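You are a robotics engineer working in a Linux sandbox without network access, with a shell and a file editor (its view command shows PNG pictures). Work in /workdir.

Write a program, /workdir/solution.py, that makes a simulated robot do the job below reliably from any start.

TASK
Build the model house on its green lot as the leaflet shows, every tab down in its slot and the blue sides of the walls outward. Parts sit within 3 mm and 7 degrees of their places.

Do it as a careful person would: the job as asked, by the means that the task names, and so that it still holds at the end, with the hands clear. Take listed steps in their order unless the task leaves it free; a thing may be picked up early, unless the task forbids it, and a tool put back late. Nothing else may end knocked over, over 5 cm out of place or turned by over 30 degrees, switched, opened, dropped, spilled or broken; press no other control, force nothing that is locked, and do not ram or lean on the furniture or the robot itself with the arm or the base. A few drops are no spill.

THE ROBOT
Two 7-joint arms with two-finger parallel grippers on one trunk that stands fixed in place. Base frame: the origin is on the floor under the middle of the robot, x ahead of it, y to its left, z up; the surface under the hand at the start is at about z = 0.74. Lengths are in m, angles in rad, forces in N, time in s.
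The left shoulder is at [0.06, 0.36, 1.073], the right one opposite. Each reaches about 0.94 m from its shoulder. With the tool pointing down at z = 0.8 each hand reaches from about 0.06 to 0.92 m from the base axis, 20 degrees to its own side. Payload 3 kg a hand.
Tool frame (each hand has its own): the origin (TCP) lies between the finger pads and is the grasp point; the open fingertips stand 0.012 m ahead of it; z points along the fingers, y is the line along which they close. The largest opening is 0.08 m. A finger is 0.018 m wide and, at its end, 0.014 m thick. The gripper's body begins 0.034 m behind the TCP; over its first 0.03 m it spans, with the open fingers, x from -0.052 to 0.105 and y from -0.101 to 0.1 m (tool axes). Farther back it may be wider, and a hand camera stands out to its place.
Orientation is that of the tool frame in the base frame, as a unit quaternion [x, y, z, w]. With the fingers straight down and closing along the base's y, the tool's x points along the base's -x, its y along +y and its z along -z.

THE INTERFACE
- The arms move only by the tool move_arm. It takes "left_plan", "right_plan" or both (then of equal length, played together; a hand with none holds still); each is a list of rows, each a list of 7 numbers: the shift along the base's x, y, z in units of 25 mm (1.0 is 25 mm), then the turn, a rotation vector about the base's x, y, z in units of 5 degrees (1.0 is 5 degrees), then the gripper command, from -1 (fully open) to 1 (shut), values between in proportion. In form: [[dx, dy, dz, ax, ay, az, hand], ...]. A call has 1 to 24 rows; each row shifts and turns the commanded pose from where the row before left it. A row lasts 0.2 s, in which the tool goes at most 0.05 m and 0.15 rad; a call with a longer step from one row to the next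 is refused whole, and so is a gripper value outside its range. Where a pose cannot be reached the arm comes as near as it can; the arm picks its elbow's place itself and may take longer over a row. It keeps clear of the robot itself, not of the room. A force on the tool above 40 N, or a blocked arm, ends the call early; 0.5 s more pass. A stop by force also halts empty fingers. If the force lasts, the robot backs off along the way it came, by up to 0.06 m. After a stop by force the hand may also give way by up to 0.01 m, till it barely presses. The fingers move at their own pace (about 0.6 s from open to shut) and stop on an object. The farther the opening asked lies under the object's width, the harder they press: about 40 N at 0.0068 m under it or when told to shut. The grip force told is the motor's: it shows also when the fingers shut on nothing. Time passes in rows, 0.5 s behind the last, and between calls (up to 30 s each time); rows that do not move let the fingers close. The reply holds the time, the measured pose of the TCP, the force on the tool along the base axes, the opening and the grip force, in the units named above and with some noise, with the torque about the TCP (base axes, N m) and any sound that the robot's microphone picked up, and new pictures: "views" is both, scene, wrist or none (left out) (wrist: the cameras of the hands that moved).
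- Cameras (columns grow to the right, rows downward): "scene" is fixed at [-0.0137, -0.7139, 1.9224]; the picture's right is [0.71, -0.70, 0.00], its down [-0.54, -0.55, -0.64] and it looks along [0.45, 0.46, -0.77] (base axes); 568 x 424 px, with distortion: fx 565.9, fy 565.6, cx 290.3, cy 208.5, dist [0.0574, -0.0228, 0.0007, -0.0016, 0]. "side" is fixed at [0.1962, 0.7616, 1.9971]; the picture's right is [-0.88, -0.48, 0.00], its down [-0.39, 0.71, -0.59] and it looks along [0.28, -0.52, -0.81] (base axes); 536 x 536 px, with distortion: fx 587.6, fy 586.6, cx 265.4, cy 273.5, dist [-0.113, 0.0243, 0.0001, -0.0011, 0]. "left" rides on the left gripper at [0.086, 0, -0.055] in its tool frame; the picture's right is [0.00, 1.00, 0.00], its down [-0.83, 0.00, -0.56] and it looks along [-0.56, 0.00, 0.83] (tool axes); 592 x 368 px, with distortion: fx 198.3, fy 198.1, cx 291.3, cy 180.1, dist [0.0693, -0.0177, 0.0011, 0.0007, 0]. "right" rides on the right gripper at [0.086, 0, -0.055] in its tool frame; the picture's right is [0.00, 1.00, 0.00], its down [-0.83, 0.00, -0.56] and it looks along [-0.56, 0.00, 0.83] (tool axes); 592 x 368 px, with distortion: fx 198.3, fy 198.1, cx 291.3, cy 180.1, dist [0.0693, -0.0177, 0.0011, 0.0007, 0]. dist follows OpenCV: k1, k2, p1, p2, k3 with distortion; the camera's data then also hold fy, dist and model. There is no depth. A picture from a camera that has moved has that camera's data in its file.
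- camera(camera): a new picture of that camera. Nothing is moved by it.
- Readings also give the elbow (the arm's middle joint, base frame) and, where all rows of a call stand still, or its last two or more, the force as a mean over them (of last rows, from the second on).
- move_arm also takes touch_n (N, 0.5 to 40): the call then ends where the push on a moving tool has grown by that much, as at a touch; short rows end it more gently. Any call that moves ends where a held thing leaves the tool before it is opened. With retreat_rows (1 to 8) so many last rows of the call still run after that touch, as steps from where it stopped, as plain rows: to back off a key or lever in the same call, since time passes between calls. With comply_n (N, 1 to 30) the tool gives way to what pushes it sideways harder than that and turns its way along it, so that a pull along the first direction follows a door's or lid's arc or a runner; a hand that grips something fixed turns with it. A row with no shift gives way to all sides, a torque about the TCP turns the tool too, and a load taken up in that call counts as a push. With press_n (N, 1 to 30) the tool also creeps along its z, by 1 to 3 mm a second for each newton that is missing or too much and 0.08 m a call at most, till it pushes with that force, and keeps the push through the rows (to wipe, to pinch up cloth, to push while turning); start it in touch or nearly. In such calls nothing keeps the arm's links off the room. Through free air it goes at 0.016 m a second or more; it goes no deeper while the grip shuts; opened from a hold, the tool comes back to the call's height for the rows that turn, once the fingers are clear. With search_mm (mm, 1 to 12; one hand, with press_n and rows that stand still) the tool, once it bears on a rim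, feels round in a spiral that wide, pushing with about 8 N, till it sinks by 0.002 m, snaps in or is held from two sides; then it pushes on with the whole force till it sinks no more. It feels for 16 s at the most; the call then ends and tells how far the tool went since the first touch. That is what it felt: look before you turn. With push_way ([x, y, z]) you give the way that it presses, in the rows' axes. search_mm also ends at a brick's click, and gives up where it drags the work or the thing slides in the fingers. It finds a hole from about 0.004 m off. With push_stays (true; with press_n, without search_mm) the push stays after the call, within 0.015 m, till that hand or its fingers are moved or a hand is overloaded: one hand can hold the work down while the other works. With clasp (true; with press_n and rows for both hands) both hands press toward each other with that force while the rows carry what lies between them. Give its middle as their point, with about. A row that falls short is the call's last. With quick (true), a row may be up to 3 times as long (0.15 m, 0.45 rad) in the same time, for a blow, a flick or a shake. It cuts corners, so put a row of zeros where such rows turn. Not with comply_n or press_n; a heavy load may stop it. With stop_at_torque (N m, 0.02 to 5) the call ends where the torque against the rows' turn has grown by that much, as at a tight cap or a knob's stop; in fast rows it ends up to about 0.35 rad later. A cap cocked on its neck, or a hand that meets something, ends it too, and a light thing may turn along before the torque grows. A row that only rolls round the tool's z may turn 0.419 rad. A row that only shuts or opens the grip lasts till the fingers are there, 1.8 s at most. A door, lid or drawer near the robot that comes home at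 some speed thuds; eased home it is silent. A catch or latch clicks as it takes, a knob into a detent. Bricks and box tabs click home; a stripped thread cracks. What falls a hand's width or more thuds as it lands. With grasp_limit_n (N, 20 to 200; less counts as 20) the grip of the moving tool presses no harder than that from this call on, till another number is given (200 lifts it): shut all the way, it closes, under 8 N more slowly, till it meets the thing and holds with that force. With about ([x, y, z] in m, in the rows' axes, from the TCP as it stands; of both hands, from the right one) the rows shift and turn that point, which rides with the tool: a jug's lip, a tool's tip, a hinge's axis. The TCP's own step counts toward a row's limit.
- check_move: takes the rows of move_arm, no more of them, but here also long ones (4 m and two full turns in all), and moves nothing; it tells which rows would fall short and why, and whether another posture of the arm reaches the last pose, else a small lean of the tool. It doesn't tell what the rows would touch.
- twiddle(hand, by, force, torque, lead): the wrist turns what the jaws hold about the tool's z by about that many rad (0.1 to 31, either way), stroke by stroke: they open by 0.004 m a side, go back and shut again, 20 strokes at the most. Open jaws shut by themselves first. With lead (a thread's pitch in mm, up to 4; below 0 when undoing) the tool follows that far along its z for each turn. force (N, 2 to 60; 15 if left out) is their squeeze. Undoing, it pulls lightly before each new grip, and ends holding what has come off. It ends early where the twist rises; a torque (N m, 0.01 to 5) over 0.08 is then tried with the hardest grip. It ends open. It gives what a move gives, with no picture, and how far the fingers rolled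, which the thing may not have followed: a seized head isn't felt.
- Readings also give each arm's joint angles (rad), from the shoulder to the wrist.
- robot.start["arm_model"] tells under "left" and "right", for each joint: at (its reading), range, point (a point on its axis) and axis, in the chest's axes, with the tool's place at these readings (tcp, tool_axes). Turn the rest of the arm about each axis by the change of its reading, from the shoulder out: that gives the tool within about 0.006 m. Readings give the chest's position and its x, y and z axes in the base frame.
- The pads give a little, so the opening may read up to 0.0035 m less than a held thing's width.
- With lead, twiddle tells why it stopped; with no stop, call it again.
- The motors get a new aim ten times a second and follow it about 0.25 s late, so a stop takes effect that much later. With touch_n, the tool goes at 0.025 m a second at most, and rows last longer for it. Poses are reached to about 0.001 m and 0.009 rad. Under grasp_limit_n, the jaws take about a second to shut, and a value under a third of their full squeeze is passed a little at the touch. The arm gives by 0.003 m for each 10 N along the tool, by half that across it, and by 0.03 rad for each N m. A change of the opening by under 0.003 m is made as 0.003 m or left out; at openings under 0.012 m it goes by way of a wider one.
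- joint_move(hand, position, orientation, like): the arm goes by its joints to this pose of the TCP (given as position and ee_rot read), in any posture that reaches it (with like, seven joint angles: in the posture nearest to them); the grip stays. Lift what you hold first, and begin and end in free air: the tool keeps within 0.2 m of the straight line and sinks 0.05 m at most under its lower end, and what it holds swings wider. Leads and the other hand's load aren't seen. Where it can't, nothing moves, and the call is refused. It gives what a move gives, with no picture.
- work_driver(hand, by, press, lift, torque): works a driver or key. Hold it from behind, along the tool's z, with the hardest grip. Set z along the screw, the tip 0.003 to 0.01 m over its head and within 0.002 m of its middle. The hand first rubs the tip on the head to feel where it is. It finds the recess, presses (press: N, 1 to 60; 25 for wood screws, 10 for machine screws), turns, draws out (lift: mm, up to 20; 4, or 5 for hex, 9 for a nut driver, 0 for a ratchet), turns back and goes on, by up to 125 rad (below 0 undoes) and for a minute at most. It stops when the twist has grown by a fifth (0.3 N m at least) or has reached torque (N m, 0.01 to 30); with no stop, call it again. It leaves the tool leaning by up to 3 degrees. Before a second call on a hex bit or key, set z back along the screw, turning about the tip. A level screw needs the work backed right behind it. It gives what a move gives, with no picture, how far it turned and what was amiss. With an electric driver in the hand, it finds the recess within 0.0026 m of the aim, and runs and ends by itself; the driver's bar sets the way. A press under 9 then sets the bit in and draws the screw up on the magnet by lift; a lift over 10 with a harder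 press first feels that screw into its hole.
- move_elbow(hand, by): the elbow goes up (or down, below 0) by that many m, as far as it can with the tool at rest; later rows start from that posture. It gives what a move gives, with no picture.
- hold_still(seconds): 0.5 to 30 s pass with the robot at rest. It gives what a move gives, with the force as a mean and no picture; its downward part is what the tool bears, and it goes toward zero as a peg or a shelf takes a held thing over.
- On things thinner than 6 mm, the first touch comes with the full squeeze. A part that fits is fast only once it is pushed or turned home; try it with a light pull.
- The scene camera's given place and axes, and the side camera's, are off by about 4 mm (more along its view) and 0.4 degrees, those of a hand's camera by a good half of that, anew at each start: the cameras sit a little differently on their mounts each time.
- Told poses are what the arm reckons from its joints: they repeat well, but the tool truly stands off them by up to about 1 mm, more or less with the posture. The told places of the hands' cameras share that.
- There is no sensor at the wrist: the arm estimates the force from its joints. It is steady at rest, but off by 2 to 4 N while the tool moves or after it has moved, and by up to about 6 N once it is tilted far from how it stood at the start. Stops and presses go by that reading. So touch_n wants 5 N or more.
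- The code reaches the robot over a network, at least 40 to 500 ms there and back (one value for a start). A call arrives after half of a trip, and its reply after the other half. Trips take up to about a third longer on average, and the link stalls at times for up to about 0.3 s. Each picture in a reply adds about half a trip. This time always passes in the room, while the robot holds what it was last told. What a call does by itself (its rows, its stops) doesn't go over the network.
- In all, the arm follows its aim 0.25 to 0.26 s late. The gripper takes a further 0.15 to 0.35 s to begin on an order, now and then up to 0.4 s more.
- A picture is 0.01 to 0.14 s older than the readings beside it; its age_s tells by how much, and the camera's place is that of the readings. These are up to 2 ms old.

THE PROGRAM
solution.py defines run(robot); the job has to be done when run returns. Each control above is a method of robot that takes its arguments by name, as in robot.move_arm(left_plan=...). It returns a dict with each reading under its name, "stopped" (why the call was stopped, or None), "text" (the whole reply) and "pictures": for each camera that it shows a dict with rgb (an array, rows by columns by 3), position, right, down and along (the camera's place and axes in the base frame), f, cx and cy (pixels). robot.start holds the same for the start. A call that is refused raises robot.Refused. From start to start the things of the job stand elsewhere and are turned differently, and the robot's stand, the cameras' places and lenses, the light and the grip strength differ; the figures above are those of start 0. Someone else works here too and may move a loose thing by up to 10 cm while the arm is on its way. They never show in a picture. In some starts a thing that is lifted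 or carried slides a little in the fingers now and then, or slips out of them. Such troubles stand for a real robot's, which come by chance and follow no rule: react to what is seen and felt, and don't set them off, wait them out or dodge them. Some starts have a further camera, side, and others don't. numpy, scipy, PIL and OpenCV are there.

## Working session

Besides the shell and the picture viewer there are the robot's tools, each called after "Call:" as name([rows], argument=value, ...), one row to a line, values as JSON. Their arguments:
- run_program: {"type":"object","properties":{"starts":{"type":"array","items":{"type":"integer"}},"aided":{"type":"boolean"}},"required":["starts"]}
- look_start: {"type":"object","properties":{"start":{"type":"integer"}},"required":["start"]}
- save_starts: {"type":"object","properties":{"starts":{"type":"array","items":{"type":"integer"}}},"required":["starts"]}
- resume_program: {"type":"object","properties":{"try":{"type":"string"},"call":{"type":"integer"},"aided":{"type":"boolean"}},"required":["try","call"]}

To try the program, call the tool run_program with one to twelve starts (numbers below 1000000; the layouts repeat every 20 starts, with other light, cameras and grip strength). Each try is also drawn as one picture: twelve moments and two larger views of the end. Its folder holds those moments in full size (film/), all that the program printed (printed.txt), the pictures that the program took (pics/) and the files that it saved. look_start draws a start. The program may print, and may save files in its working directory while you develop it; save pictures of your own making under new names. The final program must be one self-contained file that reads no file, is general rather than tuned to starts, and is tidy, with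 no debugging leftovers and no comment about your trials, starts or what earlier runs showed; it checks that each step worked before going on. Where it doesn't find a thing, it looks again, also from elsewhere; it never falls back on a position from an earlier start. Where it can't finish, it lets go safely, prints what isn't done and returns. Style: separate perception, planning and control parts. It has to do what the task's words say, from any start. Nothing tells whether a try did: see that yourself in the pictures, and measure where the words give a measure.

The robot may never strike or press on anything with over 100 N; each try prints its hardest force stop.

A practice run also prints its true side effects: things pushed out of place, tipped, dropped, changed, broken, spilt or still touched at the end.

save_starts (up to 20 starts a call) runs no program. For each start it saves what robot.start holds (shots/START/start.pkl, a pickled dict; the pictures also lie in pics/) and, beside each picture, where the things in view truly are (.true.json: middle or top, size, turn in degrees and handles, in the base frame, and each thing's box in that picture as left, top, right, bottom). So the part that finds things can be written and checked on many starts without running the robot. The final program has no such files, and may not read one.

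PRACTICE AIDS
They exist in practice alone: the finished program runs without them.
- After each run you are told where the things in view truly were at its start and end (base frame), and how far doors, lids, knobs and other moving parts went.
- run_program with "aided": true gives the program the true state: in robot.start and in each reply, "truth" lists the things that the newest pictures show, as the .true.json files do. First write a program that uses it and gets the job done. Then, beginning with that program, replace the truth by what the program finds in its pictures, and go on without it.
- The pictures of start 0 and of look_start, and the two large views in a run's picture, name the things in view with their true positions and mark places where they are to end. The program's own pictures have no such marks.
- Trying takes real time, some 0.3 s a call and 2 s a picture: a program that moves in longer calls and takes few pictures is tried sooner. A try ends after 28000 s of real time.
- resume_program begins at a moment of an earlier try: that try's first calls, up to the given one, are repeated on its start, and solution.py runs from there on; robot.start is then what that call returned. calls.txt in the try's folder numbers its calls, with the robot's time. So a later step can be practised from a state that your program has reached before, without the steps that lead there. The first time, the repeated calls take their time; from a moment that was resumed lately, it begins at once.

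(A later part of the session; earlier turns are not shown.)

```bash
cd /workdir && sed -n 1,380p src/c_perception.py
```

```text
# =============================================================================================
# Perception
# =============================================================================================

# A colour is told relative to the table's: the logarithm of its brightness, and of its red and
# its blue over its green. Each paint is a mixture of (share, three means, three spreads).
PAINT_COLOURS = {
    TABLE: [(0.7, 0.0, 0.0, 0.0, 0.12, 0.012, 0.015), (0.3, -0.25, 0.005, -0.005, 0.22, 0.02, 0.025)],
    WHITE: [(0.5, 0.25, 0.03, -0.065, 0.18, 0.015, 0.02), (0.5, -0.25, 0.035, -0.075, 0.32, 0.025, 0.035)],
    BLUE: [(0.7, -0.7, -0.21, 0.07, 0.3, 0.045, 0.035), (0.3, -0.95, -0.1, 0.02, 0.35, 0.07, 0.06)],
    GLASS: [(1.0, -1.1, 0.03, -0.07, 0.4, 0.07, 0.09)],
    RED: [(0.7, -0.55, 0.65, -0.06, 0.35, 0.22, 0.05), (0.3, -0.7, 0.35, -0.12, 0.5, 0.17, 0.08)],
    WOOD: [(0.6, -0.05, 0.16, -0.29, 0.18, 0.025, 0.045), (0.4, -0.6, 0.17, -0.31, 0.35, 0.035, 0.055)],
    FLOOR: [(1.0, -0.3, 0.28, -0.37, 0.28, 0.04, 0.055)],
    LAWN: [(0.8, -0.42, -0.25, -0.56, 0.16, 0.025, 0.04), (0.2, -0.8, -0.22, -0.53, 0.3, 0.05, 0.08)],
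    SOIL: [(1.0, -1.35, 0.2, -0.16, 0.25, 0.07, 0.09)],
    SLOT: [(1.0, -1.35, 0.05, -0.34, 0.5, 0.2, 0.2)],
    SLATE: [(0.7, -0.6, -0.01, 0.025, 0.18, 0.015, 0.018), (0.3, -1.1, 0.02, -0.03, 0.28, 0.05, 0.08)],
    PINK: [(1.0, -0.15, 0.39, 0.11, 0.24, 0.035, 0.03)],
    LEAF: [(1.0, -0.9, -0.27, -0.43, 0.25, 0.05, 0.07)],
    BARK: [(1.0, -0.9, 0.2, -0.21, 0.3, 0.06, 0.07)],
    PAPER: [(0.7, 0.25, 0.04, -0.09, 0.2, 0.025, 0.04), (0.3, -0.3, 0.0, -0.15, 0.45, 0.12, 0.2)],
    BRICK: [(0.45, -1.05, -0.01, 0.02, 0.22, 0.02, 0.02), (0.55, -1.2, 0.03, -0.14, 0.22, 0.11, 0.07)],
}
DARK_FLOOR = 8.0
# Colours are quantised on a scale that is finest near grey.
COLOUR_SCALE = np.array([2.0, 0.08, 0.08], np.float32)
COLOUR_LOW = np.array([-0.95, -2.8, -3.1], np.float32)
COLOUR_STEP = np.array([0.03, 0.1, 0.1], np.float32)
COLOUR_BINS = (46, 62, 55)


def colour_odds():
    """For every paint, the log-likelihood of every quantised colour."""
    axes = [scale * np.sinh(low + step * (np.arange(bins) + 0.5))
            for scale, low, step, bins in zip(COLOUR_SCALE, COLOUR_LOW, COLOUR_STEP, COLOUR_BINS)]
    odds = np.zeros((len(PAINT_COLOURS) + 1, np.prod(COLOUR_BINS)), np.float32)
    for paint, mixture in PAINT_COLOURS.items():
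        density = 0
        for share, *numbers in mixture:
            bells = [np.exp(-0.5 * ((axis - mean) / spread) ** 2) / (2.507 * spread)
                     for axis, mean, spread in zip(axes, numbers[:3], numbers[3:])]
            density = density + share * np.einsum('i,j,k->ijk', *bells).ravel()
        odds[paint] = np.log(density + 0.3)
    odds[ANYTHING] = 1.0
    return odds


def typical_tone(mixture):
    _, light, red, blue = mixture[0][:4]
    return np.exp(light - (red + blue) / 3 + np.array([red, 0, blue]))


COLOUR_ODDS = colour_odds()
PAINT_TONES = np.array([np.ones(3)] + [typical_tone(PAINT_COLOURS[paint]) for paint in sorted(PAINT_COLOURS)])


def colour_of(logs):
    return np.stack([logs.mean(-1), logs[..., 0] - logs[..., 1], logs[..., 2] - logs[..., 1]], -1)


class Canvas:
    """What a pinhole camera would see of the known things: the paint and 1 / depth of each pixel."""
    NEAREST = 0.015

    def __init__(self, lens, paint, nearness):
        self.lens, self.paint, self.nearness = lens, paint, nearness

    def copy(self):
        return Canvas(self.lens, self.paint.copy(), self.nearness.copy())

    def draw(self, things, camera):
        for thing in things:
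            relative = inverse(camera) @ thing.pose
            eye = inverse(relative)[:3, 3]
            for lift, patches in ((1.0, thing.kind.faces), (1.0001, thing.kind.decals)):
                for patch in patches:
                    distance = (patch.points[0] - eye) @ patch.normal
                    if distance < -1e-5:
                        plane = relative[:3, :3] @ patch.normal * (lift / distance)
                        self.fill(apply(relative, patch.points), plane, patch.paint)
        return self

    def cropped(self, points):
        """The part of a polygon that lies in front of the camera."""
        depths, kept = points[:, 2] - self.NEAREST, []
        if depths.min() >= 0:
            return points
        for k in range(len(points)):
            if depths[k - 1] * depths[k] < 0:
                kept.append(points[k] + (points[k - 1] - points[k]) * depths[k] / (depths[k] - depths[k - 1]))
            if depths[k] >= 0:
                kept.append(points[k])
        return np.array(kept)

    def fill(self, points, plane, paint):
        if points[:, 2].max() < self.NEAREST:
            return
        points = self.cropped(points)
        nearest, farthest = points[:, 2].min(), points[:, 2].max()
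        focal, centre = self.lens
        pixels = points[:, :2] / points[:, 2:] * focal + centre
        x0, y0 = np.maximum(pixels.min(0), 0).astype(int)
        x1, y1 = np.minimum(pixels.max(0) + 2, self.paint.shape[::-1]).astype(int)
        if x1 <= x0 or y1 <= y0:
            return
        mask = np.zeros((y1 - y0, x1 - x0), np.uint8)
        cv2.fillConvexPoly(mask, np.round((pixels - (x0, y0)) * 16).astype(np.int32), 1, shift=4)
        nearness = ((np.arange(x0, x1) - centre[0]) * (plane[0] / focal) + plane[2]
                    + (np.arange(y0, y1)[:, None] - centre[1]) * (plane[1] / focal))
        nearness = np.clip(nearness, 1 / farthest, 1.0001 / nearest)
        front = (mask > 0) & (nearness > self.nearness[y0:y1, x0:x1])
        self.nearness[y0:y1, x0:x1][front] = nearness[front]
        self.paint[y0:y1, x0:x1][front] = paint


class Table:
    """The table top: its height and the corners of the part known to be there."""

    def __init__(self):
        self.height, self.low, self.high = 0.74, np.array([0.35, -0.55]), np.array([1.1, 0.55])

    def grid(self, low, high, cell):
        xs, ys = [np.arange(low[k], high[k], cell) for k in (0, 1)]
        return np.stack(np.meshgrid(xs, ys, [self.height], indexing='ij'), -1)[:, :, 0].astype(np.float32)

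    def find_edges(self, views):
        """Its near and side edges are the innermost steps in brightness that run all the way along."""
        xs, steps = self.brightness_steps(views, (0.2, -0.45), (0.4, 0.45), 0)
        self.low[0] = xs[steps > 0.08].max(initial=0.28)
        ys, steps = self.brightness_steps(views, (0.45, -0.95), (1.05, 0.95), 1)
        for corner, side in ((self.low, -1), (self.high, 1)):
            corner[1] = side * np.abs(ys[(side * ys > 0.45) & (steps > 0.08)]).min(initial=0.75)

    def brightness_steps(self, views, low, high, axis):
        """Places along one axis, and the typical change in brightness at each."""
        grid, steps = np.moveaxis(self.grid(low, high, 5 * MM), axis, 1), []
        for view in views:
            local = apply(inverse(view.camera), grid)
            index = view.index(view.pixels(local))
            light = np.where(view.blind.take(index) | (local[..., 2] < 0.05), np.nan, view.rgb[..., 1].take(index))
            steps.append(np.abs(np.log((light[:, 2:] + DARK_FLOOR) / (light[:, :-2] + DARK_FLOOR))))
        return grid[0, 1:-1, axis], np.ma.median(np.ma.masked_invalid(np.vstack(steps)), 0).filled(0)


class Eye:
    """What has been learnt about one hand's camera: its true place on the mount, and its colour cast."""

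    def __init__(self):
        self.mount = np.eye(4)
        self.table_colour = None


class View:
    """One picture of a hand's camera, undistorted, with its colours told relative to the table's."""

    def __init__(self, eye, picture, robot_parts, things, table):
        self.eye, self.slack, self.table = eye, np.eye(4), table
        axes = np.array([picture['right'], picture['down'], picture['along']]).T
        self.told = pose(Rotation.from_matrix(axes).as_matrix(), picture['position'])
        self.focal, self.centre = picture['f'], np.array([picture['cx'], picture['cy']]) - 0.5
        self.size = np.array(picture['rgb'].shape[1::-1])
        lenses = [np.array([[self.focal, 0, self.centre[0]], [0, focal_y, self.centre[1]], [0, 0, 1]])
                  for focal_y in (picture.get('fy', self.focal), self.focal)]
        maps = cv2.initUndistortRectifyMap(lenses[0], np.array(picture.get('dist', [0.0] * 5), float), None,
                                           lenses[1], tuple(self.size), cv2.CV_32FC1)
        rgb = cv2.remap(np.ascontiguousarray(picture['rgb']), *maps, cv2.INTER_CUBIC)
        self.blind = self.blind_spots(maps, robot_parts)
        self.rgb = cv2.GaussianBlur(rgb, (0, 0), 0.6)
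        logs = np.log(self.rgb.astype(np.float32) + DARK_FLOOR)
        self.table_colour = self.balance(logs, things)
        colours = colour_of(logs - self.table_colour.astype(np.float32))
        bins = ((np.arcsinh(colours / COLOUR_SCALE) - COLOUR_LOW) / COLOUR_STEP).astype(np.int32)
        self.code = np.ravel_multi_index(np.moveaxis(bins, -1, 0), COLOUR_BINS, mode='clip').astype(np.int32)
        self.backdrop = self.inland = self.odds = None

    @property
    def camera(self):
        return self.told @ self.eye.mount @ self.slack

    def blank(self):
        shape = self.size[::-1]
        return Canvas((self.focal, self.centre), np.zeros(shape, np.uint8), np.full(shape, 0.1, np.float32))

    def blind_spots(self, maps, robot_parts):
        """Pixels that show the robot itself or lie outside the picture."""
        hidden = self.blank().draw(robot_parts, self.camera).nearness > 0.1
        hidden |= (maps[0] < 0) | (maps[0] > self.size[0] - 1) | (maps[1] < 0) | (maps[1] > 0.92 * self.size[1])
        hidden[[0, -1]] = hidden[:, [0, -1]] = True
        return cv2.dilate(hidden.astype(np.uint8), np.ones((7, 7), np.uint8)) > 0

    def bare_table(self):
        canvas, camera = self.blank(), self.camera.astype(np.float32)
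        across, down = [((np.arange(n) - c) / self.focal).astype(np.float32) for n, c in zip(self.size, self.centre)]
        rays = [row[0] * across + row[1] * down[:, None] + row[2] for row in camera[:3]]
        nearness = np.maximum(rays[2] / np.float32(self.table.height - camera[2, 3]), 0.1)
        canvas.paint[:] = TABLE
        for k in (0, 1):
            reach = camera[k, 3] + rays[k] / nearness
            canvas.paint[(reach < self.table.low[k]) | (reach > self.table.high[k])] = ANYTHING
        canvas.nearness[:] = nearness
        return canvas

    def balance(self, logs, things):
        """The table's colour in this picture: the commonest grey where the table ought to be."""
        logs = logs[::3, ::3][((self.bare_table().draw(things, self.camera).paint == TABLE) & ~self.blind)[::3, ::3]]
        colours, known = colour_of(logs), self.eye.table_colour
        if len(logs) < 300:
            return np.full(3, 4.9) if known is None else known
        cast = np.median(colours[:, 1:], 0) if known is None else colour_of(known)[1:]
        for tolerance in (0.04, 0.03, 0.02):
            grey = (np.abs(colours[:, 1:] - cast) < tolerance).all(1) & (colours[:, 0] > 4.1)
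            if grey.sum() < 300:
                return np.median(logs, 0) if known is None else known
            if known is None:
                cast = np.median(colours[grey, 1:], 0)
        tint = np.array([cast[0], 0, cast[1]])
        self.eye.table_colour = np.percentile(colours[grey, 0], 65) + tint - tint.mean()
        return self.eye.table_colour

    def expect(self, things):
        """Take these things as known, so that only what they don't explain counts as evidence."""
        self.backdrop = self.bare_table().draw([thing for thing in things if thing.pose is not None], self.camera)
        self.backdrop.nearness[self.blind] = 1000
        self.backdrop.paint[self.backdrop.paint == PAPER] = ANYTHING
        nearby = [grow(self.backdrop.paint, np.ones((5, 5), np.uint8)) for grow in (cv2.dilate, cv2.erode)]
        self.inland = nearby[0] == nearby[1]
        self.odds = np.max([COLOUR_ODDS[paint, self.code] - doubt
                            for paint, doubt in zip([self.backdrop.paint, *nearby], (0, 0.7, 0.7))], 0)

    def pixels(self, local):
        """Pixel places of points in the camera's frame."""
        return local[..., :2] * (self.focal / np.maximum(local[..., 2:], 1e-3)) + self.centre

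    def index(self, pixels):
        """Flat indices of pixel places; what falls outside lands on the blind border."""
        columns = np.clip(pixels[..., 0] + 0.5, 0, self.size[0] - 1).astype(np.int32)
        return np.clip(pixels[..., 1] + 0.5, 0, self.size[1] - 1).astype(np.int32) * self.size[0] + columns

    def evidence(self, local, paints):
        """How much better these paints explain the picture at these points, and which are in sight."""
        index = self.index(self.pixels(local))
        in_sight = (local[..., 2] > 0.02) & (self.backdrop.nearness.take(index) * (local[..., 2] - 2 * MM) < 1)
        gain = COLOUR_ODDS.take(paints * COLOUR_ODDS.shape[1] + self.code.take(index)) - self.odds.take(index)
        return np.clip(gain, -3, np.float32(3) * (self.backdrop.paint.take(index) != ANYTHING)) * in_sight, in_sight


def colour_scores(kind, poses, views, samples):
    """For each pose: the evidence summed over the pixels the thing would cover, and their number."""
    skin = kind.skin
    points, normals, paints = skin.point[:samples], skin.normal[:samples], skin.paint[:samples]
    scores, covered = np.zeros((2, len(poses)))
    for view in views:
        relative = (inverse(view.camera) @ poses).astype(np.float32)
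        axes, origins = relative[:, :3, :3], relative[:, None, :3, 3]
        local = points @ axes.transpose(0, 2, 1) + origins
        eyes = -(origins @ axes)[:, 0]
        facing = eyes @ normals.T - (points * normals).sum(1)
        seen = skin.seen[((eyes - kind.body.middle) @ SIGHT_LINES.T).argmax(1), :samples]
        gain, in_sight = view.evidence(local, paints)
        area = np.maximum(facing, 0) * (seen & in_sight) / np.maximum(local[..., 2], 0.02) ** 3
        area *= view.focal ** 2 * skin.area / len(points)
        scores += (gain * area).sum(1)
        covered += area.sum(1)
    return scores, covered


def match_edges(view, thing, canvas, reach):
    """Look across each edge of the thing that is in sight for the edge in the picture, up to `reach` px off."""
    edge, relative = thing.kind.outline, inverse(view.camera) @ thing.pose
    to_eye = inverse(relative)[:3, 3] - edge.point
    contour = (to_eye * edge.beyond).sum(1) <= 0
    local = apply(relative, edge.point)
    live = np.flatnonzero(((to_eye * edge.normal).sum(1) > 0) & (contour | ~edge.rounded) & (local[:, 2] > 0.02))
    local = local[live]
    pixels = view.pixels(local)
    stroke = view.pixels(local + edge.tangent[live] @ relative[:3, :3].T * edge.length[live, None]) - pixels
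    outward = unit(stroke[:, ::-1] * (-1, 1))
    inner, outer = view.index(pixels - 1.0 * outward), view.index(pixels + 2.0 * outward)
    nearness = np.maximum(canvas.nearness.take(inner), canvas.nearness.take(outer))
    clear = (nearness * (local[:, 2] - 6 * MM) < 1) & (canvas.paint.take(inner) == edge.paint[live])
    live, local, pixels, outward, outer = live[clear], local[clear], pixels[clear], outward[clear], outer[clear]
    if not len(live):
        return None
    offsets = np.arange(-reach - 1, reach + 1.01, 0.5)
    places = (pixels[:, None] + offsets[:, None] * outward[:, None]).astype(np.float32)
    profile = cv2.remap(view.rgb, places, None, cv2.INTER_LINEAR) * np.exp(-view.table_colour)
    slope = profile[:, 3:] + profile[:, 2:-1] - profile[:, 1:-2] - profile[:, :-3]
    offsets = (offsets[3:] + offsets[:-3]) / 2
    contrast = PAINT_TONES[canvas.paint.take(outer)] - PAINT_TONES[edge.paint[live]]
    strength = np.maximum((slope * unit(contrast)[:, None]).sum(2), 0.6 * np.linalg.norm(slope, axis=2))
    before, peak, after = strength[:, :-2], strength[:, 1:-1], strength[:, 2:]
    merit = np.where((peak >= before) & (peak > after), np.sqrt(peak), 0) * np.exp(-0.7 * (offsets[1:-1] / reach) ** 2)
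    best = np.arange(len(live)), merit.argmax(1)
    miss = offsets[1:-1][best[1]] + 0.25 * (before - after)[best] / np.minimum((before + after - 2 * peak)[best], -1e-6)
    push = np.c_[outward, -(outward * local[:, :2]).sum(1) / local[:, 2]] * (view.focal / local[:, 2:])
    return SimpleNamespace(
        point=apply(view.camera, local), push=push @ view.camera[:3, :3].T, miss=np.clip(miss, -reach, reach),
        sure=np.clip(peak[best] / 0.1 - 0.3, 0, 1) * (merit[best] > 0),
        weight=np.linalg.norm(stroke[clear], axis=1) * np.where(contour[live], 1, 0.5)
        * np.where(contrast.any(1), 1, 0.4))


class Freedom:
    """A small unknown motion in a given frame, and how far it is expected to go (mm, degrees)."""

    def __init__(self, frame, shifts, turns):
        self.frame, self.step = frame, np.zeros(6)
        self.spread = np.r_[np.broadcast_to(shifts, 3) * MM, np.broadcast_to(turns, 3) * DEG]

    @property
    def motion(self):
        return shift(self.step[:3]) @ turn(self.step[3:])

    def moved(self, T):
        return self.frame @ self.motion @ inverse(self.frame) @ T


def leverage(frame, edges):
    """How each matched edge moves in the picture with a small motion in this frame."""
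    return np.c_[edges.push @ frame[:3, :3], np.cross(edges.point - frame[:3, 3], edges.push) @ frame[:3, :3]]


def adjust(fits, views, reaches=(4, 3, 2, 2), slacks=None, mounts=None):
    """Fit things to the edges in the views, whose backdrops must leave them out.

    fits, slacks and mounts give a Freedom for each thing, view and eye that may move.
    """
    slacks, mounts = slacks or {}, mounts or {}
    freedoms = [*fits.values(), *slacks.values(), *mounts.values()]
    columns = {id(freedom): slice(6 * k, 6 * k + 6) for k, freedom in enumerate(freedoms)}
    stiffness = np.concatenate([freedom.spread for freedom in freedoms]) ** -2.0
    starts = {thing: thing.pose for thing in fits}
    starts.update({view: view.slack for view in slacks})
    starts.update({eye: eye.mount for eye in mounts})
    for reach in reaches:
        rows, misses, weights = [np.zeros((0, len(stiffness)))], [[]], [[]]
        for view in views:
            canvas = view.backdrop.copy().draw(fits, view.camera)
            for thing, freedom in fits.items():
                edges = match_edges(view, thing, canvas, reach)
                if edges is None:
                    continue
                row = np.zeros((len(edges.miss), len(stiffness)))
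                row[:, columns[id(freedom)]] = leverage(freedom.frame @ freedom.motion, edges)
                for wobble in (slacks.get(view), mounts.get(view.eye)):
                    if wobble:
                        row[:, columns[id(wobble)]] = -leverage(view.camera, edges)
                rows.append(row)
                misses.append(edges.miss)
                weights.append(edges.sure * edges.weight * 0.7)
        rows, misses, weights = np.vstack(rows), np.concatenate(misses), np.concatenate(weights)
        steps, change = np.concatenate([freedom.step for freedom in freedoms]), np.zeros(len(stiffness))
        for tolerance in (0.6 * reach, 0.4 * reach, 0.25 * reach):
            weighted = rows.T * (weights / (1 + ((misses - rows @ change) / tolerance) ** 2))
            change = np.linalg.solve(weighted @ rows + np.diag(stiffness), weighted @ misses - stiffness * steps)
        for freedom in freedoms:
            freedom.step = freedom.step + change[columns[id(freedom)]]
        for thing, freedom in fits.items():
            thing.pose = freedom.moved(starts[thing])
        for view, freedom in slacks.items():
            view.slack = starts[view] @ freedom.motion
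        for eye, freedom in mounts.items():
            eye.mount = starts[eye] @ freedom.motion


def judge(thing, views):
    """How well the thing at its pose explains the views, whose backdrops must leave it out."""
    (score,), (covered,) = colour_scores(thing.kind, thing.pose[None], views, None)
    length = found = 0
    for view in views:
        edges = match_edges(view, thing, view.backdrop.copy().draw([thing], view.camera), 2)
        if edges is not None:
            length += edges.weight.sum()
            found += edges.weight @ (edges.sure * np.exp(-0.5 * (edges.miss / 0.8) ** 2))
    colour, edges = score / max(covered, 1), found / max(length, 1)
    return SimpleNamespace(score=max(score + 0.5 * covered, 0) * edges ** 2, covered=covered, colour=colour,
                           edges=edges, good=edges > 0.55 and colour > 0.5 and covered > 100)
```

```bash
cd /workdir && sed -n 380,735p src/c_perception.py
```

```text
                           edges=edges, good=edges > 0.55 and colour > 0.5 and covered > 100)


class Relief:
    """The height of the known things over the table, seen from straight above."""
    CELL, ABOVE = 3 * MM, 60.0

    def __init__(self, things, table):
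        self.table, self.corner = table, np.array([0.1, 1.0])
        camera = shift(self.corner, table.height + self.ABOVE) @ turn(EX, np.pi)
        canvas = Canvas((self.ABOVE / self.CELL, np.zeros(2)), np.zeros((670, 400), np.uint8),
                        np.full((670, 400), 1 / self.ABOVE))
        self.heights = camera[2, 3] - 1 / canvas.draw(things, camera).nearness

    def at(self, points):
        cells = ((points[..., :2] - self.corner) * (1, -1) / self.CELL + 0.5).astype(int)
        return self.heights[np.clip(cells[..., 1], 0, 669), np.clip(cells[..., 0], 0, 399)]

    def rest(self, kind, poses):
        """The poses lowered or raised until they touch."""
        points = kind.body.wire[::len(kind.body.wire) // 100 + 1] @ poses[:, :3, :3].transpose(0, 2, 1)
        points += poses[:, None, :3, 3]
        poses = poses.copy()
        poses[:, 2, 3] += (self.at(points) - points[..., 2]).max(1)
        return poses


def lowest(kind, poses):
    return (poses[..., 2, :3] @ kind.body.corners.T).min(-1) + poses[..., 2, 3]


def unexplained_spots(kind, views, table, count, near=None):
    """The places (x, y) that show most of this kind's colours where no known thing accounts for them."""
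    cell = 6 * MM
    low, high = table.low, table.high
    if near is not None:
        low, high = np.maximum(low, near[0][:2] - near[1]), np.minimum(high, near[0][:2] + near[1])
    if (high - low < 2 * cell).any():
        return []
    grid = table.grid(low, high, cell)
    paints = np.flatnonzero(np.bincount(kind.skin.paint) > 0.15 * len(kind.skin.paint))
    strength = np.zeros(grid.shape[:2], np.float32)
    for height in (6, 20, 35, 55, 75, 100):
        total, seen = 0, 1
        for view in views:
            local = apply(inverse(view.camera).astype(np.float32), grid + np.float32(height * MM) * EZ)
            gains, in_sight = zip(*[view.evidence(local, paint) for paint in paints])
            total, seen = total + np.max(gains, 0), seen + in_sight[0]
        strength = np.maximum(strength, total / seen - 0.5)
    strength = cv2.GaussianBlur(strength.astype(np.float32), (0, 0), 0.35 * kind.body.radius / cell)
    spots = []
    while len(spots) < count and strength.max() > 0.02:
        spots.append(grid[np.unravel_index(strength.argmax(), strength.shape)][:2].astype(float))
        strength[np.linalg.norm(grid[..., :2] - spots[-1], axis=2) < 0.9 * kind.body.radius] = 0
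    return spots


def scatter(poses, middle, shifts, turns, rng):
    """The poses with random shifts and random turns about the given middle, of these spreads."""
    turned = poses.copy()
    turned[:, :3, :3] = Rotation.from_rotvec(rng.normal(size=(len(poses), 3)) * turns).as_matrix() @ poses[:, :3, :3]
    turned[:, :3, 3] += (poses[:, :3, :3] - turned[:, :3, :3]) @ middle + rng.normal(size=(len(poses), 3)) * shifts
    return turned


def distinct(kind, poses, scores, count, apart):
    """The best poses that do not just repeat one another."""
    probes = np.c_[kind.body.middle + np.vstack([np.eye(3), -np.eye(3)]) * 0.7 * kind.body.radius, np.ones(6)].T
    if len(kind.twins) > 2:
        probes = probes[:, [2, 5]]
    order = np.argsort(-scores)[:50 * count]
    marks = (poses[order] @ probes)[:, :3]
    alive, chosen = np.ones(len(order), bool), []
    while alive.any() and len(chosen) < count:
        chosen.append(order[alive.argmax()])
        for twin in kind.twins[:2]:
            alive &= np.linalg.norm(marks - (poses[chosen[-1]] @ twin @ probes)[:3], axis=1).max(1) > apart
    return poses[chosen]


def climb(kind, poses, views, table, level, rng):
    """Improve guesses by colour alone, trying ever smaller random changes on ever fewer of them."""
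    radius, middle = kind.body.radius, kind.body.middle
    poses = distinct(kind, poses, colour_scores(kind, poses, views, 100)[0], 24, 0.5 * radius)
    for size, count, samples in ((0.2, 24, 100), (0.15, 16, 150), (0.1, 12, 200), (0.08, 8, 300), (0.05, 6, 400),
                                 (0.035, 5, 500), (0.025, 4, 600), (0.015, 4, 800)):
        poses, brood = poses[:count], 600 // count // (1 + samples // 400)
        tilting = (np.arange(brood * len(poses)) % 2)[:, None] * (not level)
        spread = np.where(np.arange(brood * len(poses)) % brood, size, 0)[:, None] * np.where(EZ, tilting, 1)
        turns = 1.3 * spread[:, :1] * np.where(EZ, 1, tilting)
        tries = scatter(np.repeat(poses, brood, 0), middle, spread * radius, turns, rng)
        if not level:
            tries[:, 2, 3] += np.maximum(0, np.minimum(table.height, np.repeat(lowest(kind, poses), brood))
                                         - lowest(kind, tries))
        scores = colour_scores(kind, tries, views, samples)[0].reshape(len(poses), brood)
        best = scores.argmax(1) + brood * np.arange(len(poses))
        poses = distinct(kind, tries[best], scores.max(1), count, 0.15 * radius)
    return poses


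def level_freedom(thing, reach=5):
    return Freedom(shift(thing.middle), (reach, reach, 0.15), (0.04, 0.04, reach))


def loose_freedom(thing):
    return Freedom(shift(thing.middle), 4, 8)


def held_freedom(tool):
    return Freedom(tool, (2, 0.25, 2), (0.5, 3, 0.5))


def view_freedom():
    return Freedom(np.eye(4), 0.7, 0.15)


def nearest_rest(kind, rest, at):
    """The orientation nearest to that of a pose in which the thing lies on the same side as in `rest`."""
    downs = kind.twins[:, :3, :3] @ -rest[2, :3]
    return bring(at[:3, :3] @ downs[(downs @ -at[2, :3]).argmax()], -EZ) @ pose(at[:3, :3])


def rested_pose(thing, table):
    """The nearest pose in which the thing could rest on the bare table."""
    kind = thing.kind
    rested = min((nearest_rest(kind, rest, thing.pose) for rest in kind.rests), key=lambda at: angle_between(at, thing.pose))
    rested[:3, 3] = thing.middle - apply(rested, kind.body.middle)
    rested[2, 3] += table.height - lowest(kind, rested)
    return rested


def polish(kind, guess, views, table, level=False):
    """Fit a guess to the edges; returns the thing so posed and how well it fits."""
    thing = Thing(kind, guess)
    adjust({thing: level_freedom(thing) if level else loose_freedom(thing)}, views)
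    fit = judge(thing, views)
    rested = Thing(kind, rested_pose(thing, table))
    if not level and angle_between(rested.pose, thing.pose) < 14 * DEG and abs(rested.middle - thing.middle)[2] < 6 * MM:
        adjust({rested: level_freedom(rested)}, views, (3, 2, 2))
        rested_fit = judge(rested, views)
        rested_fit.score += 0.08 * abs(rested_fit.score)
        if rested_fit.score > fit.score:
            return rested, rested_fit
    return thing, fit


def best_of(candidates):
    return max(candidates, key=lambda pair: pair[1].score)


def favoured(candidate, factor):
    candidate[1].score *= factor
    return candidate


def turn_over(thing, fit, views, table, level=False):
    """Of a fitted thing and the same turned end for end, the one that fits best."""
    candidates, middle = [(thing, fit)], thing.kind.body.middle
    for axis in np.eye(3)[2 if level else 0:]:
        if len(thing.kind.twins) == 1 or axis[0]:
            flipped = thing.pose @ shift(middle) @ turn(axis, np.pi) @ shift(-middle)
            candidates.append(polish(thing.kind, flipped, views, table, level))
    return best_of(candidates)


def search(kind, views, known, table, near=None, level=False, hint=None):
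    """The best pose of a thing of this kind in the views, on the whole table or `near` (point, radius).

    Returns the thing and its fit, or None. A `level` thing stands upright on the table; a `hint`
    is the pose in which it was last seen.
    """
    rng, found = np.random.default_rng(len(views)), []
    for view in views:
        view.expect(known)
    berths = np.array([host.pose @ at @ flip for host in known for name, at in host.kind.berths
                       if name == kind.name for flip in HALF_TURN])
    if hint is not None:
        found.append(polish(kind, hint, views, table, level))
        kept = [at for at in berths if distance_between(at, hint) < 4 * MM
                and angle_between(nearest_twin(kind, at, hint), hint) < 8 * DEG]
        found.append(favoured(polish(kind, kept[0], views, table, True), 1.3) if kept
                     else turn_over(*found[0], views, table, level))
    if len(berths):
        found += [favoured(polish(kind, guess, views, table, True), 1.1)
                  for guess in distinct(kind, berths, colour_scores(kind, berths, views, None)[0], 2, 5 * MM)]
    radius, middle, relief = kind.body.radius, kind.body.middle, Relief([] if level else known, table)
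    turns = np.array([spin @ rest for rest in kind.rests[:1 if level else None] for spin in ANY_TURN])
    for spot in unexplained_spots(kind, views, table, 4 if near else 9, near):
        if found and best_of(found)[1].good and best_of(found)[1].edges > 0.65:
            break
        poses = np.repeat(turns, 900 // len(turns), 0)
        if not level:
            poses = np.vstack([poses, scatter(poses[::2], middle, 0, 0.6, rng)])
        poses[:, :3, 3] = np.r_[spot, 0] - poses[:, :3, :3] @ middle
        poses = relief.rest(kind, scatter(poses, middle, 0.2 * radius * (1 - EZ), 0.1 * EZ, rng))
        best = best_of(polish(kind, guess, views, table, level) for guess in climb(kind, poses, views, table, level, rng))
        found.append(turn_over(*best, views, table, level))
    return best_of(found) if found else None


def find_stand(views, table):
    """The leaflet's stand: it faces the robot from the far side of the table."""
    for view in views:
        view.expect([])
    poses = np.array([flat_pose(x, y, table.height, yaw * DEG) for x in np.arange(0.9, 1.25, 0.025)
                      for y in np.arange(-0.4, 0.41, 0.05) for yaw in range(-30, 31, 10)])
    guesses = climb(SHEET_FOOT, poses, views, table, True, np.random.default_rng(0))
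    return best_of(polish(STAND, guess, views, table, True) for guess in guesses)[0].pose


class World:
    """What is believed to stand where."""

    def __init__(self):
        self.table = Table()
        self.stand, self.lot, self.rack, self.strip = [Thing(kind) for kind in (STAND, LOT, RACK, STRIP)]
        self.parts = [Thing(kind) for kind, _, _ in LEAFLET_STEPS]

    @property
    def bases(self):
        return [self.lot, self.rack, self.strip]

    def known(self, *left_out):
        return [thing for thing in [self.stand, *self.bases, *self.parts]
                if thing.pose is not None and thing not in left_out]

    def riders(self, base):
        """The parts that stand in the slots of a base."""
        if base.pose is None:
            return []
        return [part for part in self.parts if part.pose is not None and any(
            name == part.kind.name and distance_between(base.pose @ at, part.pose) < 4 * MM
            for name, at in base.kind.berths)]

    def move(self, thing, to):
        for rider in self.riders(thing):
            rider.pose = to @ inverse(thing.pose) @ rider.pose
        thing.pose = to

    def find(self, thing, views, near=None, margin=0):
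        """Search the views for the thing; take over the best pose if it fits well, and `margin` times better than before.

        Returns whether it does, and where the best pose lies (None if nothing looks like the thing).
        """
        known = self.known(thing, *self.riders(thing))
        found = search(thing.kind, views, known, self.table, near, thing in self.bases, thing.pose)
        if found is None:
            return False, None
        best, fit = self.fit_loaded(thing, found[0].pose, views, known) if thing in self.bases else found
        sure = fit.good and (not margin or fit.score > margin * judge(thing, views).score)
        if sure:
            self.move(thing, best.pose)
        return sure, best.middle

    def fit_loaded(self, base, at, views, known):
        """Fit a base with the parts that stand in it: they hide much of it, and tell which end is which."""
        cargo = list(zip(RACK_ORDER, RACK_SLOTS)) if base is self.rack and base.pose is None else [
            (rider.kind, inverse(base.pose) @ rider.pose) for rider in self.riders(base)]
        at = max(at @ base.kind.twins, key=lambda T: sum(
            colour_scores(kind, (T @ slot)[None], views, None)[0][0] for kind, slot in cargo))
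        for view in views:
            view.expect(known + [Thing(kind, at @ slot) for kind, slot in cargo])
        return polish(base.kind, at, views, self.table, True)

    def fill_rack(self):
        """Until each is looked at, the walls are taken to stand in the rack as the kit is packed."""
        waiting = list(self.parts)
        for kind, slot in zip(RACK_ORDER, RACK_SLOTS):
            waiting.pop([part.kind for part in waiting].index(kind)).pose = self.rack.pose @ slot

    def absent(self, views, *left_out):
        """The known things whose colours are missing where the views should show them."""
        for view in views:
            view.expect(self.known())
        absent = []
        for thing in self.known(self.stand, *left_out):
            skin, expected, met = thing.kind.skin, 0, 0
            for view in views:
                relative = inverse(view.camera) @ thing.pose
                local = apply(relative, skin.point)
                index = view.index(view.pixels(local))
                area = np.maximum(-dot(local, skin.normal @ relative[:3, :3].T), 0) / np.maximum(local[:, 2], 0.02) ** 3
                area *= view.inland.take(index) & (np.abs(view.backdrop.nearness.take(index) * local[:, 2] - 1) < 0.015)
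                area *= (local[:, 2] > 0.04) * view.focal ** 2 * skin.area / len(local)
                expected += area.sum()
                met += area @ (COLOUR_ODDS[skin.paint, view.code.take(index)] > 0)
            if expected > 80 and met < 0.55 * expected:
                absent.append(thing)
        return absent

    def review(self, views, *left_out):
        """Find again whatever is no longer where it was."""
        for thing in self.absent(views, *left_out):
            if thing in self.bases or thing in self.absent(views, *left_out):
                self.find(thing, views, (thing.middle, 0.15), margin=2)

    def calibrate(self, views):
        """Fit the lot and the cameras' true places on their mounts together."""
        for view in views:
            view.expect(self.known(self.lot))
        adjust({self.lot: Freedom(self.lot.pose, (5, 5, 2), (0.1, 0.1, 3))}, views, (5, 4, 3, 2, 2),
               {view: Freedom(np.eye(4), 0.3, 0.08) for view in views},
               {view.eye: Freedom(np.eye(4), (2, 2, 4), 0.35) for view in views})
        rise = self.lot.pose[2, 3] - LOT_HEIGHT - self.table.height
        self.table.height += rise
        for thing in self.known(self.lot):
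            thing.pose = shift(0, 0, rise) @ thing.pose

    def confirm(self, part, view):
        """Whether a close view shows everything as it is believed to be; it trims the part's pose."""
        view.expect(self.known(part))
        trimmed = Thing(part.kind, part.pose)
        adjust({trimmed: Freedom(shift(part.middle), (1.2, 1.2, 0.5), (0.7, 0.7, 1.5))}, [view], (5, 4, 3, 2))
        if not judge(trimmed, [view]).good:
            return False
        part.pose = trimmed.pose
        return True

    def fit_in_hand(self, part, tool, views, with_lot=False):
        """Fit a held part, which can only have slid and turned between the pads. Returns whether it fits well."""
        believed, rng, best = part.pose, np.random.default_rng(0), None
        for view in views:
            view.expect(self.known(part))
        slid = np.array([tool @ shift(x * MM, 0, z * MM) @ turn(EY, angle * DEG) @ inverse(tool) @ believed
                         for x, z, angle in rng.normal(size=(900, 3)) * rng.choice([[2, 2, 2], [5, 5, 6], [8, 8, 25]], 900)])
        for guess in (believed, *distinct(part.kind, slid, colour_scores(part.kind, slid, views, 500)[0], 3, 3 * MM)):
            trial = Thing(part.kind, guess)
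            adjust({trial: held_freedom(tool)}, views, (5, 4, 3, 2), {view: view_freedom() for view in views[1:]})
            fit = judge(trial, views)
            if best is None or fit.score > 1.1 * best[1].score:
                best = trial, fit
            for view in views:
                view.slack = np.eye(4)
        if not best[1].good:
            return False
        part.pose = best[0].pose
        return not with_lot or self.fit_with_lot(part, held_freedom(tool), views[0], views[1:])[1].good

    def fit_with_lot(self, part, freedom, own, others):
        """Fit a part and the lot together. The `own` view sets the frame; the others may be a little off it."""
        views, lot = [own, *others], Thing(LOT, self.lot.pose)
        for view in views:
            view.expect(self.known(self.lot, part))
            view.slack = np.eye(4)
        adjust({part: freedom, lot: Freedom(lot.pose, (2, 2, 0.8), (0.15, 0.15, 1))}, views, (5, 4, 3, 2, 2),
               {view: view_freedom() for view in others})
        for view in views:
            view.expect(self.known(self.lot))
        lot_fit = judge(lot, views)
        if lot_fit.good:
            riders = [rider for rider in self.riders(self.lot) if rider is not part]
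            for thing in [*riders, self.lot]:
                thing.pose = lot.pose @ inverse(self.lot.pose) @ thing.pose
        for view in views:
            view.expect(self.known(part))
        return judge(part, views), lot_fit
```

```bash
cd /workdir && sed -n 1,330p src/d_planning.py
```

```text
# =============================================================================================
# Planning
# =============================================================================================

MARGINS = {FINGER: 0.8 * MM, PALM: 2.5 * MM, WRIST: 10 * MM, LIMB: 10 * MM}
WIDEST = 79 * MM
BACK_OFF = 45 * MM
ARM_BERTH = 12 * MM
LEEWAY = 1.8 * MM


class Setback(Exception):
    """Something did not go as planned; the step is taken up again from what is then seen."""


class Impasse(Exception):
    """The job cannot be taken any further."""


class Arm:
    """Reach and shape of one arm, taken to work with its elbow up."""

    def __init__(self, name, start):
        model = start['arm_model'][name]
        points, axes = np.array(model['point']), np.array(model['axis'])
        hand = np.array(model['tcp']) - points[4]
        self.name, self.first_angles = name, np.array(model['at'])
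        self.points, self.axes = start['chest position'] + points @ start['chest axes'], axes @ start['chest axes']
        self.shoulder = self.points[0]
        self.upper, self.fore = np.linalg.norm([points[3] - points[0], points[4] - points[3]], axis=1)
        self.kink = np.arccos(abs(unit(points[4] - points[3]) @ axes[4]))
        self.hand_length, self.wrist_offset = abs(hand @ axes[6]), np.linalg.norm(np.cross(hand, axes[6]))
        self.roll_middle = -np.mean(model['range'][6]) * (axes[6] @ model['tool_axes'][2])
        self.roll_limit = np.ptp(model['range'][6]) / 2
        self.side = np.sign(self.shoulder[1])
        self.parking = shift(0.36, 0.5 * self.side, 1.1) @ turn(EY, np.pi)
        self.parked = self.shape(self.parking, WIDEST)

    def links(self, positions, along):
        """Wrist, elbow and wrist angles with the tool at these positions, pointing along these directions."""
        heel = positions - self.hand_length * along
        forearm = unit(unit(heel - self.shoulder) - 0.6 * EZ)
        for _ in range(4):
            outward = unit(forearm - dot(forearm, along)[..., None] * along)
            wrist = heel - self.wrist_offset * outward
            stretch = np.linalg.norm(wrist - self.shoulder, axis=-1, keepdims=True)
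            line = (wrist - self.shoulder) / stretch
            up = unit(EZ - line * line[..., 2:])
            rise, dip = [np.arccos(np.clip((a ** 2 + stretch ** 2 - b ** 2) / (2 * a * stretch), -1, 1))
                         for a, b in ((self.upper, self.fore), (self.fore, self.upper))]
            forearm = np.cos(dip + self.kink) * line - np.sin(dip + self.kink) * up
        hinge = np.cross(outward, along)
        return SimpleNamespace(
            wrist=wrist, elbow=self.shoulder + self.upper * (np.cos(rise) * line + np.sin(rise) * up), hinge=hinge,
            outward=outward, spare=self.upper + self.fore - stretch[..., 0],
            bend=np.arccos(np.clip(dot(forearm, along), -1, 1)),
            twist=np.arccos(np.clip(dot(np.cross(up, line), hinge), -1, 1)))

    def links_at(self, angles):
        """Wrist, elbow and the wrist's hinge at these joint angles."""
        moved = [np.eye(4)]
        for point, axis, change in zip(self.points, self.axes, angles - self.first_angles):
            moved.append(moved[-1] @ shift(point) @ turn(axis, change) @ shift(-point))
        return SimpleNamespace(wrist=apply(moved[5], self.points[5]), elbow=apply(moved[3], self.points[3]),
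                               hinge=moved[5][:3, :3] @ self.axes[5])

    def plain_posture(self, tool):
        """Joint angles like those at the start, with the whole arm turned toward the tool."""
        way, angles = tool[:3, 3] - self.shoulder, self.first_angles * (1, 1, 0, 1, 0, 1, 1)
        angles[0] = np.arctan2(way[1], way[0]) * self.axes[0, 2]
        return angles

    def roll(self, tools, links):
        """The last joint's angle from the middle of its range."""
        side = tools[..., :3, 0]
        angle = np.arctan2(-dot(side, links.hinge), -dot(side, links.outward))
        return (angle - self.roll_middle + np.pi) % (2 * np.pi) - np.pi

    def strain(self, tools):
        """How awkward these tool poses are for the arm; infinite where it cannot take them."""
        links = self.links(tools[..., :3, 3], tools[..., :3, 2])
        roll = np.abs(self.roll(tools, links)) / self.roll_limit
        way = links.wrist - self.shoulder
        inward = np.arctan2(-self.side * way[..., 1], way[..., 0])
        able = ((links.spare > 0.006) & (links.spare < 0.46) & (links.bend > 0.15) & (links.bend < 2.7)
                & (links.twist < 2.0) & (roll < 0.93) & (links.wrist[..., 0] > 0.2) & (inward < 64 * DEG))
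        strain = (1.5 * np.exp(-np.abs(links.spare) / 0.015) + np.exp((links.spare - 0.46) / 0.04)
                  + np.exp((inward - 60 * DEG) / (7 * DEG))
                  + 2 * np.exp(-links.bend / 0.22) + 0.5 * links.twist ** 2 + 0.2 * roll ** 2 + 1.5 * roll ** 12)
        return np.where(able, strain, np.inf)

    def sweep(self, start, goal):
        """Tool poses on a straight line, turning the way round that the last joint allows."""
        ends = np.array([start, goal])
        rolls = self.roll(ends, self.links(ends[:, :3, 3], ends[:, :3, 2])) + self.roll_middle
        swing = max(abs(rolls[1] - rolls[0]), angle_between(start, goal))
        count = int(max(distance_between(start, goal) / 0.02, swing / 0.14)) + 1
        share = np.arange(1, count + 1)[:, None] / count
        positions = start[:3, 3] + share * (goal[:3, 3] - start[:3, 3])
        along = unit(start[:3, 2] + share * (goal[:3, 2] - start[:3, 2]) - 0.4 * share * (1 - share) * EZ)
        links, angles = self.links(positions, along), rolls[0] + share * (rolls[1] - rolls[0])
        side = -np.cos(angles) * links.outward - np.sin(angles) * links.hinge
        return frames(np.cross(along, side), along, positions)

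    def shape(self, tool, opening, angles=None):
        """The arm's parts with the tool at this pose, fingers first."""
        links = self.links(tool[:3, 3], tool[:3, 2]) if angles is None else self.links_at(angles)
        limbs = [Thing(LIMB, shift(far) @ bring(EZ, near - far))
                 for far, near in ((links.wrist, links.elbow), (links.elbow, self.shoulder))]
        return [*gripper(tool, opening), Thing(WRIST, shift(links.wrist) @ bring(EZ, links.hinge)), *limbs]


def gripper(tool, opening):
    return [*fingers(tool, opening), Thing(PALM, tool)]


def backed(tool, distance):
    return tool @ shift(0, 0, -distance)


class Obstacles:
    """Things to keep clear of, the table under them if one is given, and an arm to give a wider berth."""

    def __init__(self, things, table=None, arm=()):
        self.things, self.floor = [*things, *arm], table.height if table else -np.inf
        self.berths = np.repeat([0, ARM_BERTH], [len(things), len(arm)])
        self.middles = np.array([thing.middle for thing in self.things]).reshape(-1, 3)
        self.radii = np.array([thing.kind.body.radius for thing in self.things])

    def room(self, movers, plenty=6 * MM, enough=0):
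        """The least clearance that the movers have beyond their margins, told between `enough` and `plenty`."""
        least = plenty
        for mover in movers:
            body, margin = mover.kind.body, MARGINS.get(mover.kind, 0)
            least = min(least, lowest(mover.kind, mover.pose) - self.floor - margin)
            rough = body.distance(apply(inverse(mover.pose), self.middles)) - self.radii - self.berths
            for k in np.flatnonzero(rough < least + margin):
                if least < enough:
                    return least
                thing, spare = self.things[k], margin + self.berths[k]
                least = min(least, gap(body, mover.pose, thing.kind.body, thing.pose, max(least + spare, 0)) - spare)
        return least

    def hidden(self, points, eye):
        hidden = np.zeros(len(points), bool)
        way = points.mean(0) - eye
        nearest = eye + np.clip((self.middles - eye) @ way / (way @ way), 0, 1)[:, None] * way
        spread = np.linalg.norm(points - points.mean(0), axis=1).max()
        for k in np.flatnonzero(np.linalg.norm(self.middles - nearest, axis=1) < self.radii + spread):
            inward = inverse(self.things[k].pose)
            hidden |= self.things[k].kind.body.hides(apply(inward, points), apply(inward, eye), 1 * MM)
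        return hidden


class Grasps:
    """Ways to hold a part: tool poses in its frame, the widths held, and what speaks against each."""

    # Points on the gripper's leading surfaces; the last column tells which finger they ride with.
    PROBES = np.array(
        [(x, y, -34, 0) for x in (-17, 17) for y in range(-100, 101, 10)]
        + [(*corner, 0) for corner in box(17, 101, (-100, -100)) [::2] + box((-52, 110), 15, (-80, -48))]
        + [(x, side * y, z, side) for side in (-1, 1) for x in (-9, 9) for y, z in ((3, 12), (17, 12), (29, -22))],
        np.float32)

    def __init__(self, poses, widths, costs):
        self.poses, self.widths, self.costs = np.array(poses), np.array(widths), np.array(costs)

    def unlike(self, failed):
        """The same grasps, with those marked down that are like the failed ones."""
        costs = self.costs.copy()
        for grasp in failed:
            apart = (self.poses - grasp)[:, :3] / (0.6, 0.6, 0.6, 12 * MM)
            costs += 1.5 * np.exp(-(apart ** 2).sum((1, 2)))
        return Grasps(self.poses, self.widths, costs)

    def probes(self, tools, chosen):
        points = self.PROBES[:, :3] * np.float32(MM) + (
            self.widths[chosen, None] / 2 * self.PROBES[:, 3])[..., None].astype(np.float32) * EY.astype(np.float32)
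        tools = tools.astype(np.float32)
        return points @ tools[:, :3, :3].transpose(0, 2, 1) + tools[:, None, :3, 3]


@lru_cache(None)
def grasps_of(kind):
    poses, widths, costs = [], [], []
    weight, angles = kind.skin.point.mean(0), np.arange(24)[:, None] * 15 * DEG
    for point, axis, width in kind.grips:
        point = np.array(point) * MM
        first = EY if abs(axis[2]) > 0.99 else unit(axis * axis[2] - EZ)
        along = np.cos(angles) * first + np.sin(angles) * np.cross(axis, first)
        lever = np.linalg.norm((point - weight) * (1, 1, 0.3))
        for back in (0, 4 * MM, 8 * MM, 10.8 * MM):
            for tool in frames(axis, along, point - back * along):
                x, y, z = np.abs(apply(inverse(tool), kind.body.wire) - (0, 0, -70 * MM)).T
                if not ((x < 20 * MM) & (y < 103 * MM) & (z < 38 * MM)).any():
                    poses += [tool, tool @ HALF_TURN[1]]
                    widths += [width * MM] * 2
                    costs += [lever / 0.025 + 0.8 * (back / 0.01) ** 2] * 2
    return Grasps(poses, widths, costs)


class Destination:
    """Poses in which a part may be let go, what speaks against each, and the side it comes in from."""

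    def __init__(self, seats, costs, side=np.zeros(3)):
        self.seats, self.costs, self.side = np.array(seats), np.array(costs, float), side


def in_order(costs, tries):
    """Indices of the finite costs, cheapest first."""
    order = np.argsort(costs, axis=None)[:tries]
    return zip(*np.unravel_index(order[np.isfinite(costs.take(order))], costs.shape))


def cheapest(plans, among):
    """The cheapest of the first few plans, or None."""
    return min(itertools.islice(filter(None, plans), among), key=lambda plan: plan.cost, default=None)


def tightness(room):
    return 1.5 * (1 - room / (6 * MM)) ** 2


class Transfer:
    """Plans how one part gets from where it is to a destination: in one hand, or handed to the other."""

    def __init__(self, world, arms, part, destination, failed_grasps):
        self.world, self.arms, self.part, self.destination = world, arms, part, destination
        self.scene = Obstacles(world.known(part), world.table)
        self.scenes = {arm: Obstacles(world.known(part), world.table, other.parked) for arm, other in zip(arms, arms[::-1])}
        self.relief = Relief(world.known(part), world.table)
        self.relief.heights = cv2.erode(self.relief.heights, np.ones((3, 3), np.uint8))
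        self.itself = Obstacles([Thing(part.kind, np.eye(4))])
        self.grasps = grasps_of(part.kind).unlike(failed_grasps)
        for name in ('seat_costs', 'openings', 'can_pick', 'can_place'):
            setattr(self, name, lru_cache(None)(getattr(self, name)))

    def rough_costs(self, arm, at, grasps):
        """What speaks against each grasp with the part at this pose, by the quick tests alone."""
        tools = at @ grasps.poses
        costs = np.where(tools[:, 2, 2] < -0.4, 3.4 * (1 + tools[:, 2, 2]), np.inf)
        live = np.flatnonzero(np.isfinite(costs))
        costs[live] += arm.strain(tools[live])
        live = np.flatnonzero(np.isfinite(costs))
        points = grasps.probes(tools[live], live)
        costs[live[(points[..., 2] < self.relief.at(points) - 0.5 * MM).any(1)]] = np.inf
        return costs

    def seat_costs(self, arm, grasps):
        return np.array([self.rough_costs(arm, seat, grasps) for seat in self.destination.seats]
                        ) + self.destination.costs[:, None]

    def openings(self, n):
        """The openings, widest first, with which the gripper gets on and off the part in this grasp."""
        grasp, width = self.grasps.poses[n], self.grasps.widths[n]
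        if Obstacles([Thing(FINGER, finger.pose) for finger in fingers(grasp, width + 1.5 * MM)]).room(
                self.itself.things, 1 * MM) < 0:
            return []
        return [opening for opening in np.clip([width + 16 * MM, width + 9 * MM], 14 * MM, WIDEST)
                if all(self.itself.room(gripper(backed(grasp, back), opening), 1 * MM) >= 0
                       for back in (0, 0.012, 0.028))]

    def way_room(self, arm, tool, opening, aside, leeway=0):
        """The room for the hand at a tool pose, on its way back from there, and shifted aside; or None."""
        least = 6 * MM
        for at in (tool, backed(tool, 0.015), backed(tool, BACK_OFF), shift(aside) @ tool):
            if not np.isfinite(arm.strain(at)):
                return None
            least = min(least, self.scenes[arm].room(arm.shape(at, opening), enough=-leeway))
            if least < -leeway:
                return None
        return least

    def can_pick(self, arm, n):
        tool = self.part.pose @ self.grasps.poses[n]
        plans = []
        for opening in self.openings(n):
            room = self.way_room(arm, tool, opening, 0.03 * EZ)
            if room is not None:
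                slack = (opening - self.grasps.widths[n]) / 2
                plans.append(SimpleNamespace(arm=arm, grasp=self.grasps.poses[n], width=self.grasps.widths[n],
                                             opening=opening, cost=tightness(min(room, slack))))
        return cheapest(plans, 2)

    def can_place(self, arm, k, n):
        return self.openings(n) and self.placing(arm, k, self.grasps.poses[n], self.grasps.widths[n])

    def placing(self, arm, k, grasp, width, leeway=0):
        seat, opening = self.destination.seats[k], np.clip(width + 9 * MM, 14 * MM, WIDEST)
        room = self.way_room(arm, seat @ grasp, opening, self.destination.side + 0.03 * EZ, leeway)
        return None if room is None else SimpleNamespace(seat=seat, index=k, opening=opening, cost=tightness(room))

    def direct(self):
        """A grasp with which one hand can both take the part and put it in its place."""
        picks = np.array([self.rough_costs(arm, self.part.pose, self.grasps) for arm in self.arms]) + self.grasps.costs
        costs = picks[:, None] + np.array([self.seat_costs(arm, self.grasps) for arm in self.arms])

        def plans():
            for a, k, n in in_order(costs, 2500):
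                pick = self.can_pick(self.arms[a], n)
                place = pick and self.can_place(self.arms[a], k, n)
                if place:
                    yield SimpleNamespace(pick=pick, cost=costs[a, k, n] + pick.cost + place.cost)

        return cheapest(plans(), 14)

    def by_handover(self):
        """A grasp with which one hand can take the part and pass it to the other."""
        costs = np.array([self.rough_costs(arm, self.part.pose, self.grasps) for arm in self.arms]) + self.grasps.costs

        def plans():
            tried = []
            for a, n in in_order(costs, 600):
                grasp = self.grasps.poses[n]
                repeated = any(a == b and distance_between(grasp, other) < 8 * MM and angle_between(grasp, other) < 0.4
                               for b, other in tried)
                pick = not repeated and len(tried) < 30 and self.can_pick(self.arms[a], n)
                if pick:
                    tried.append((a, grasp))
                    passing = self.handover(self.arms[a], grasp, pick.width)
                    if passing:
                        yield SimpleNamespace(pick=pick, cost=costs[a, n] + pick.cost + passing.cost + 2.5)

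        return cheapest(plans(), 4)

    def pick(self):
        plans = [self.direct()]
        if not plans[0] or plans[0].cost > 7:
```

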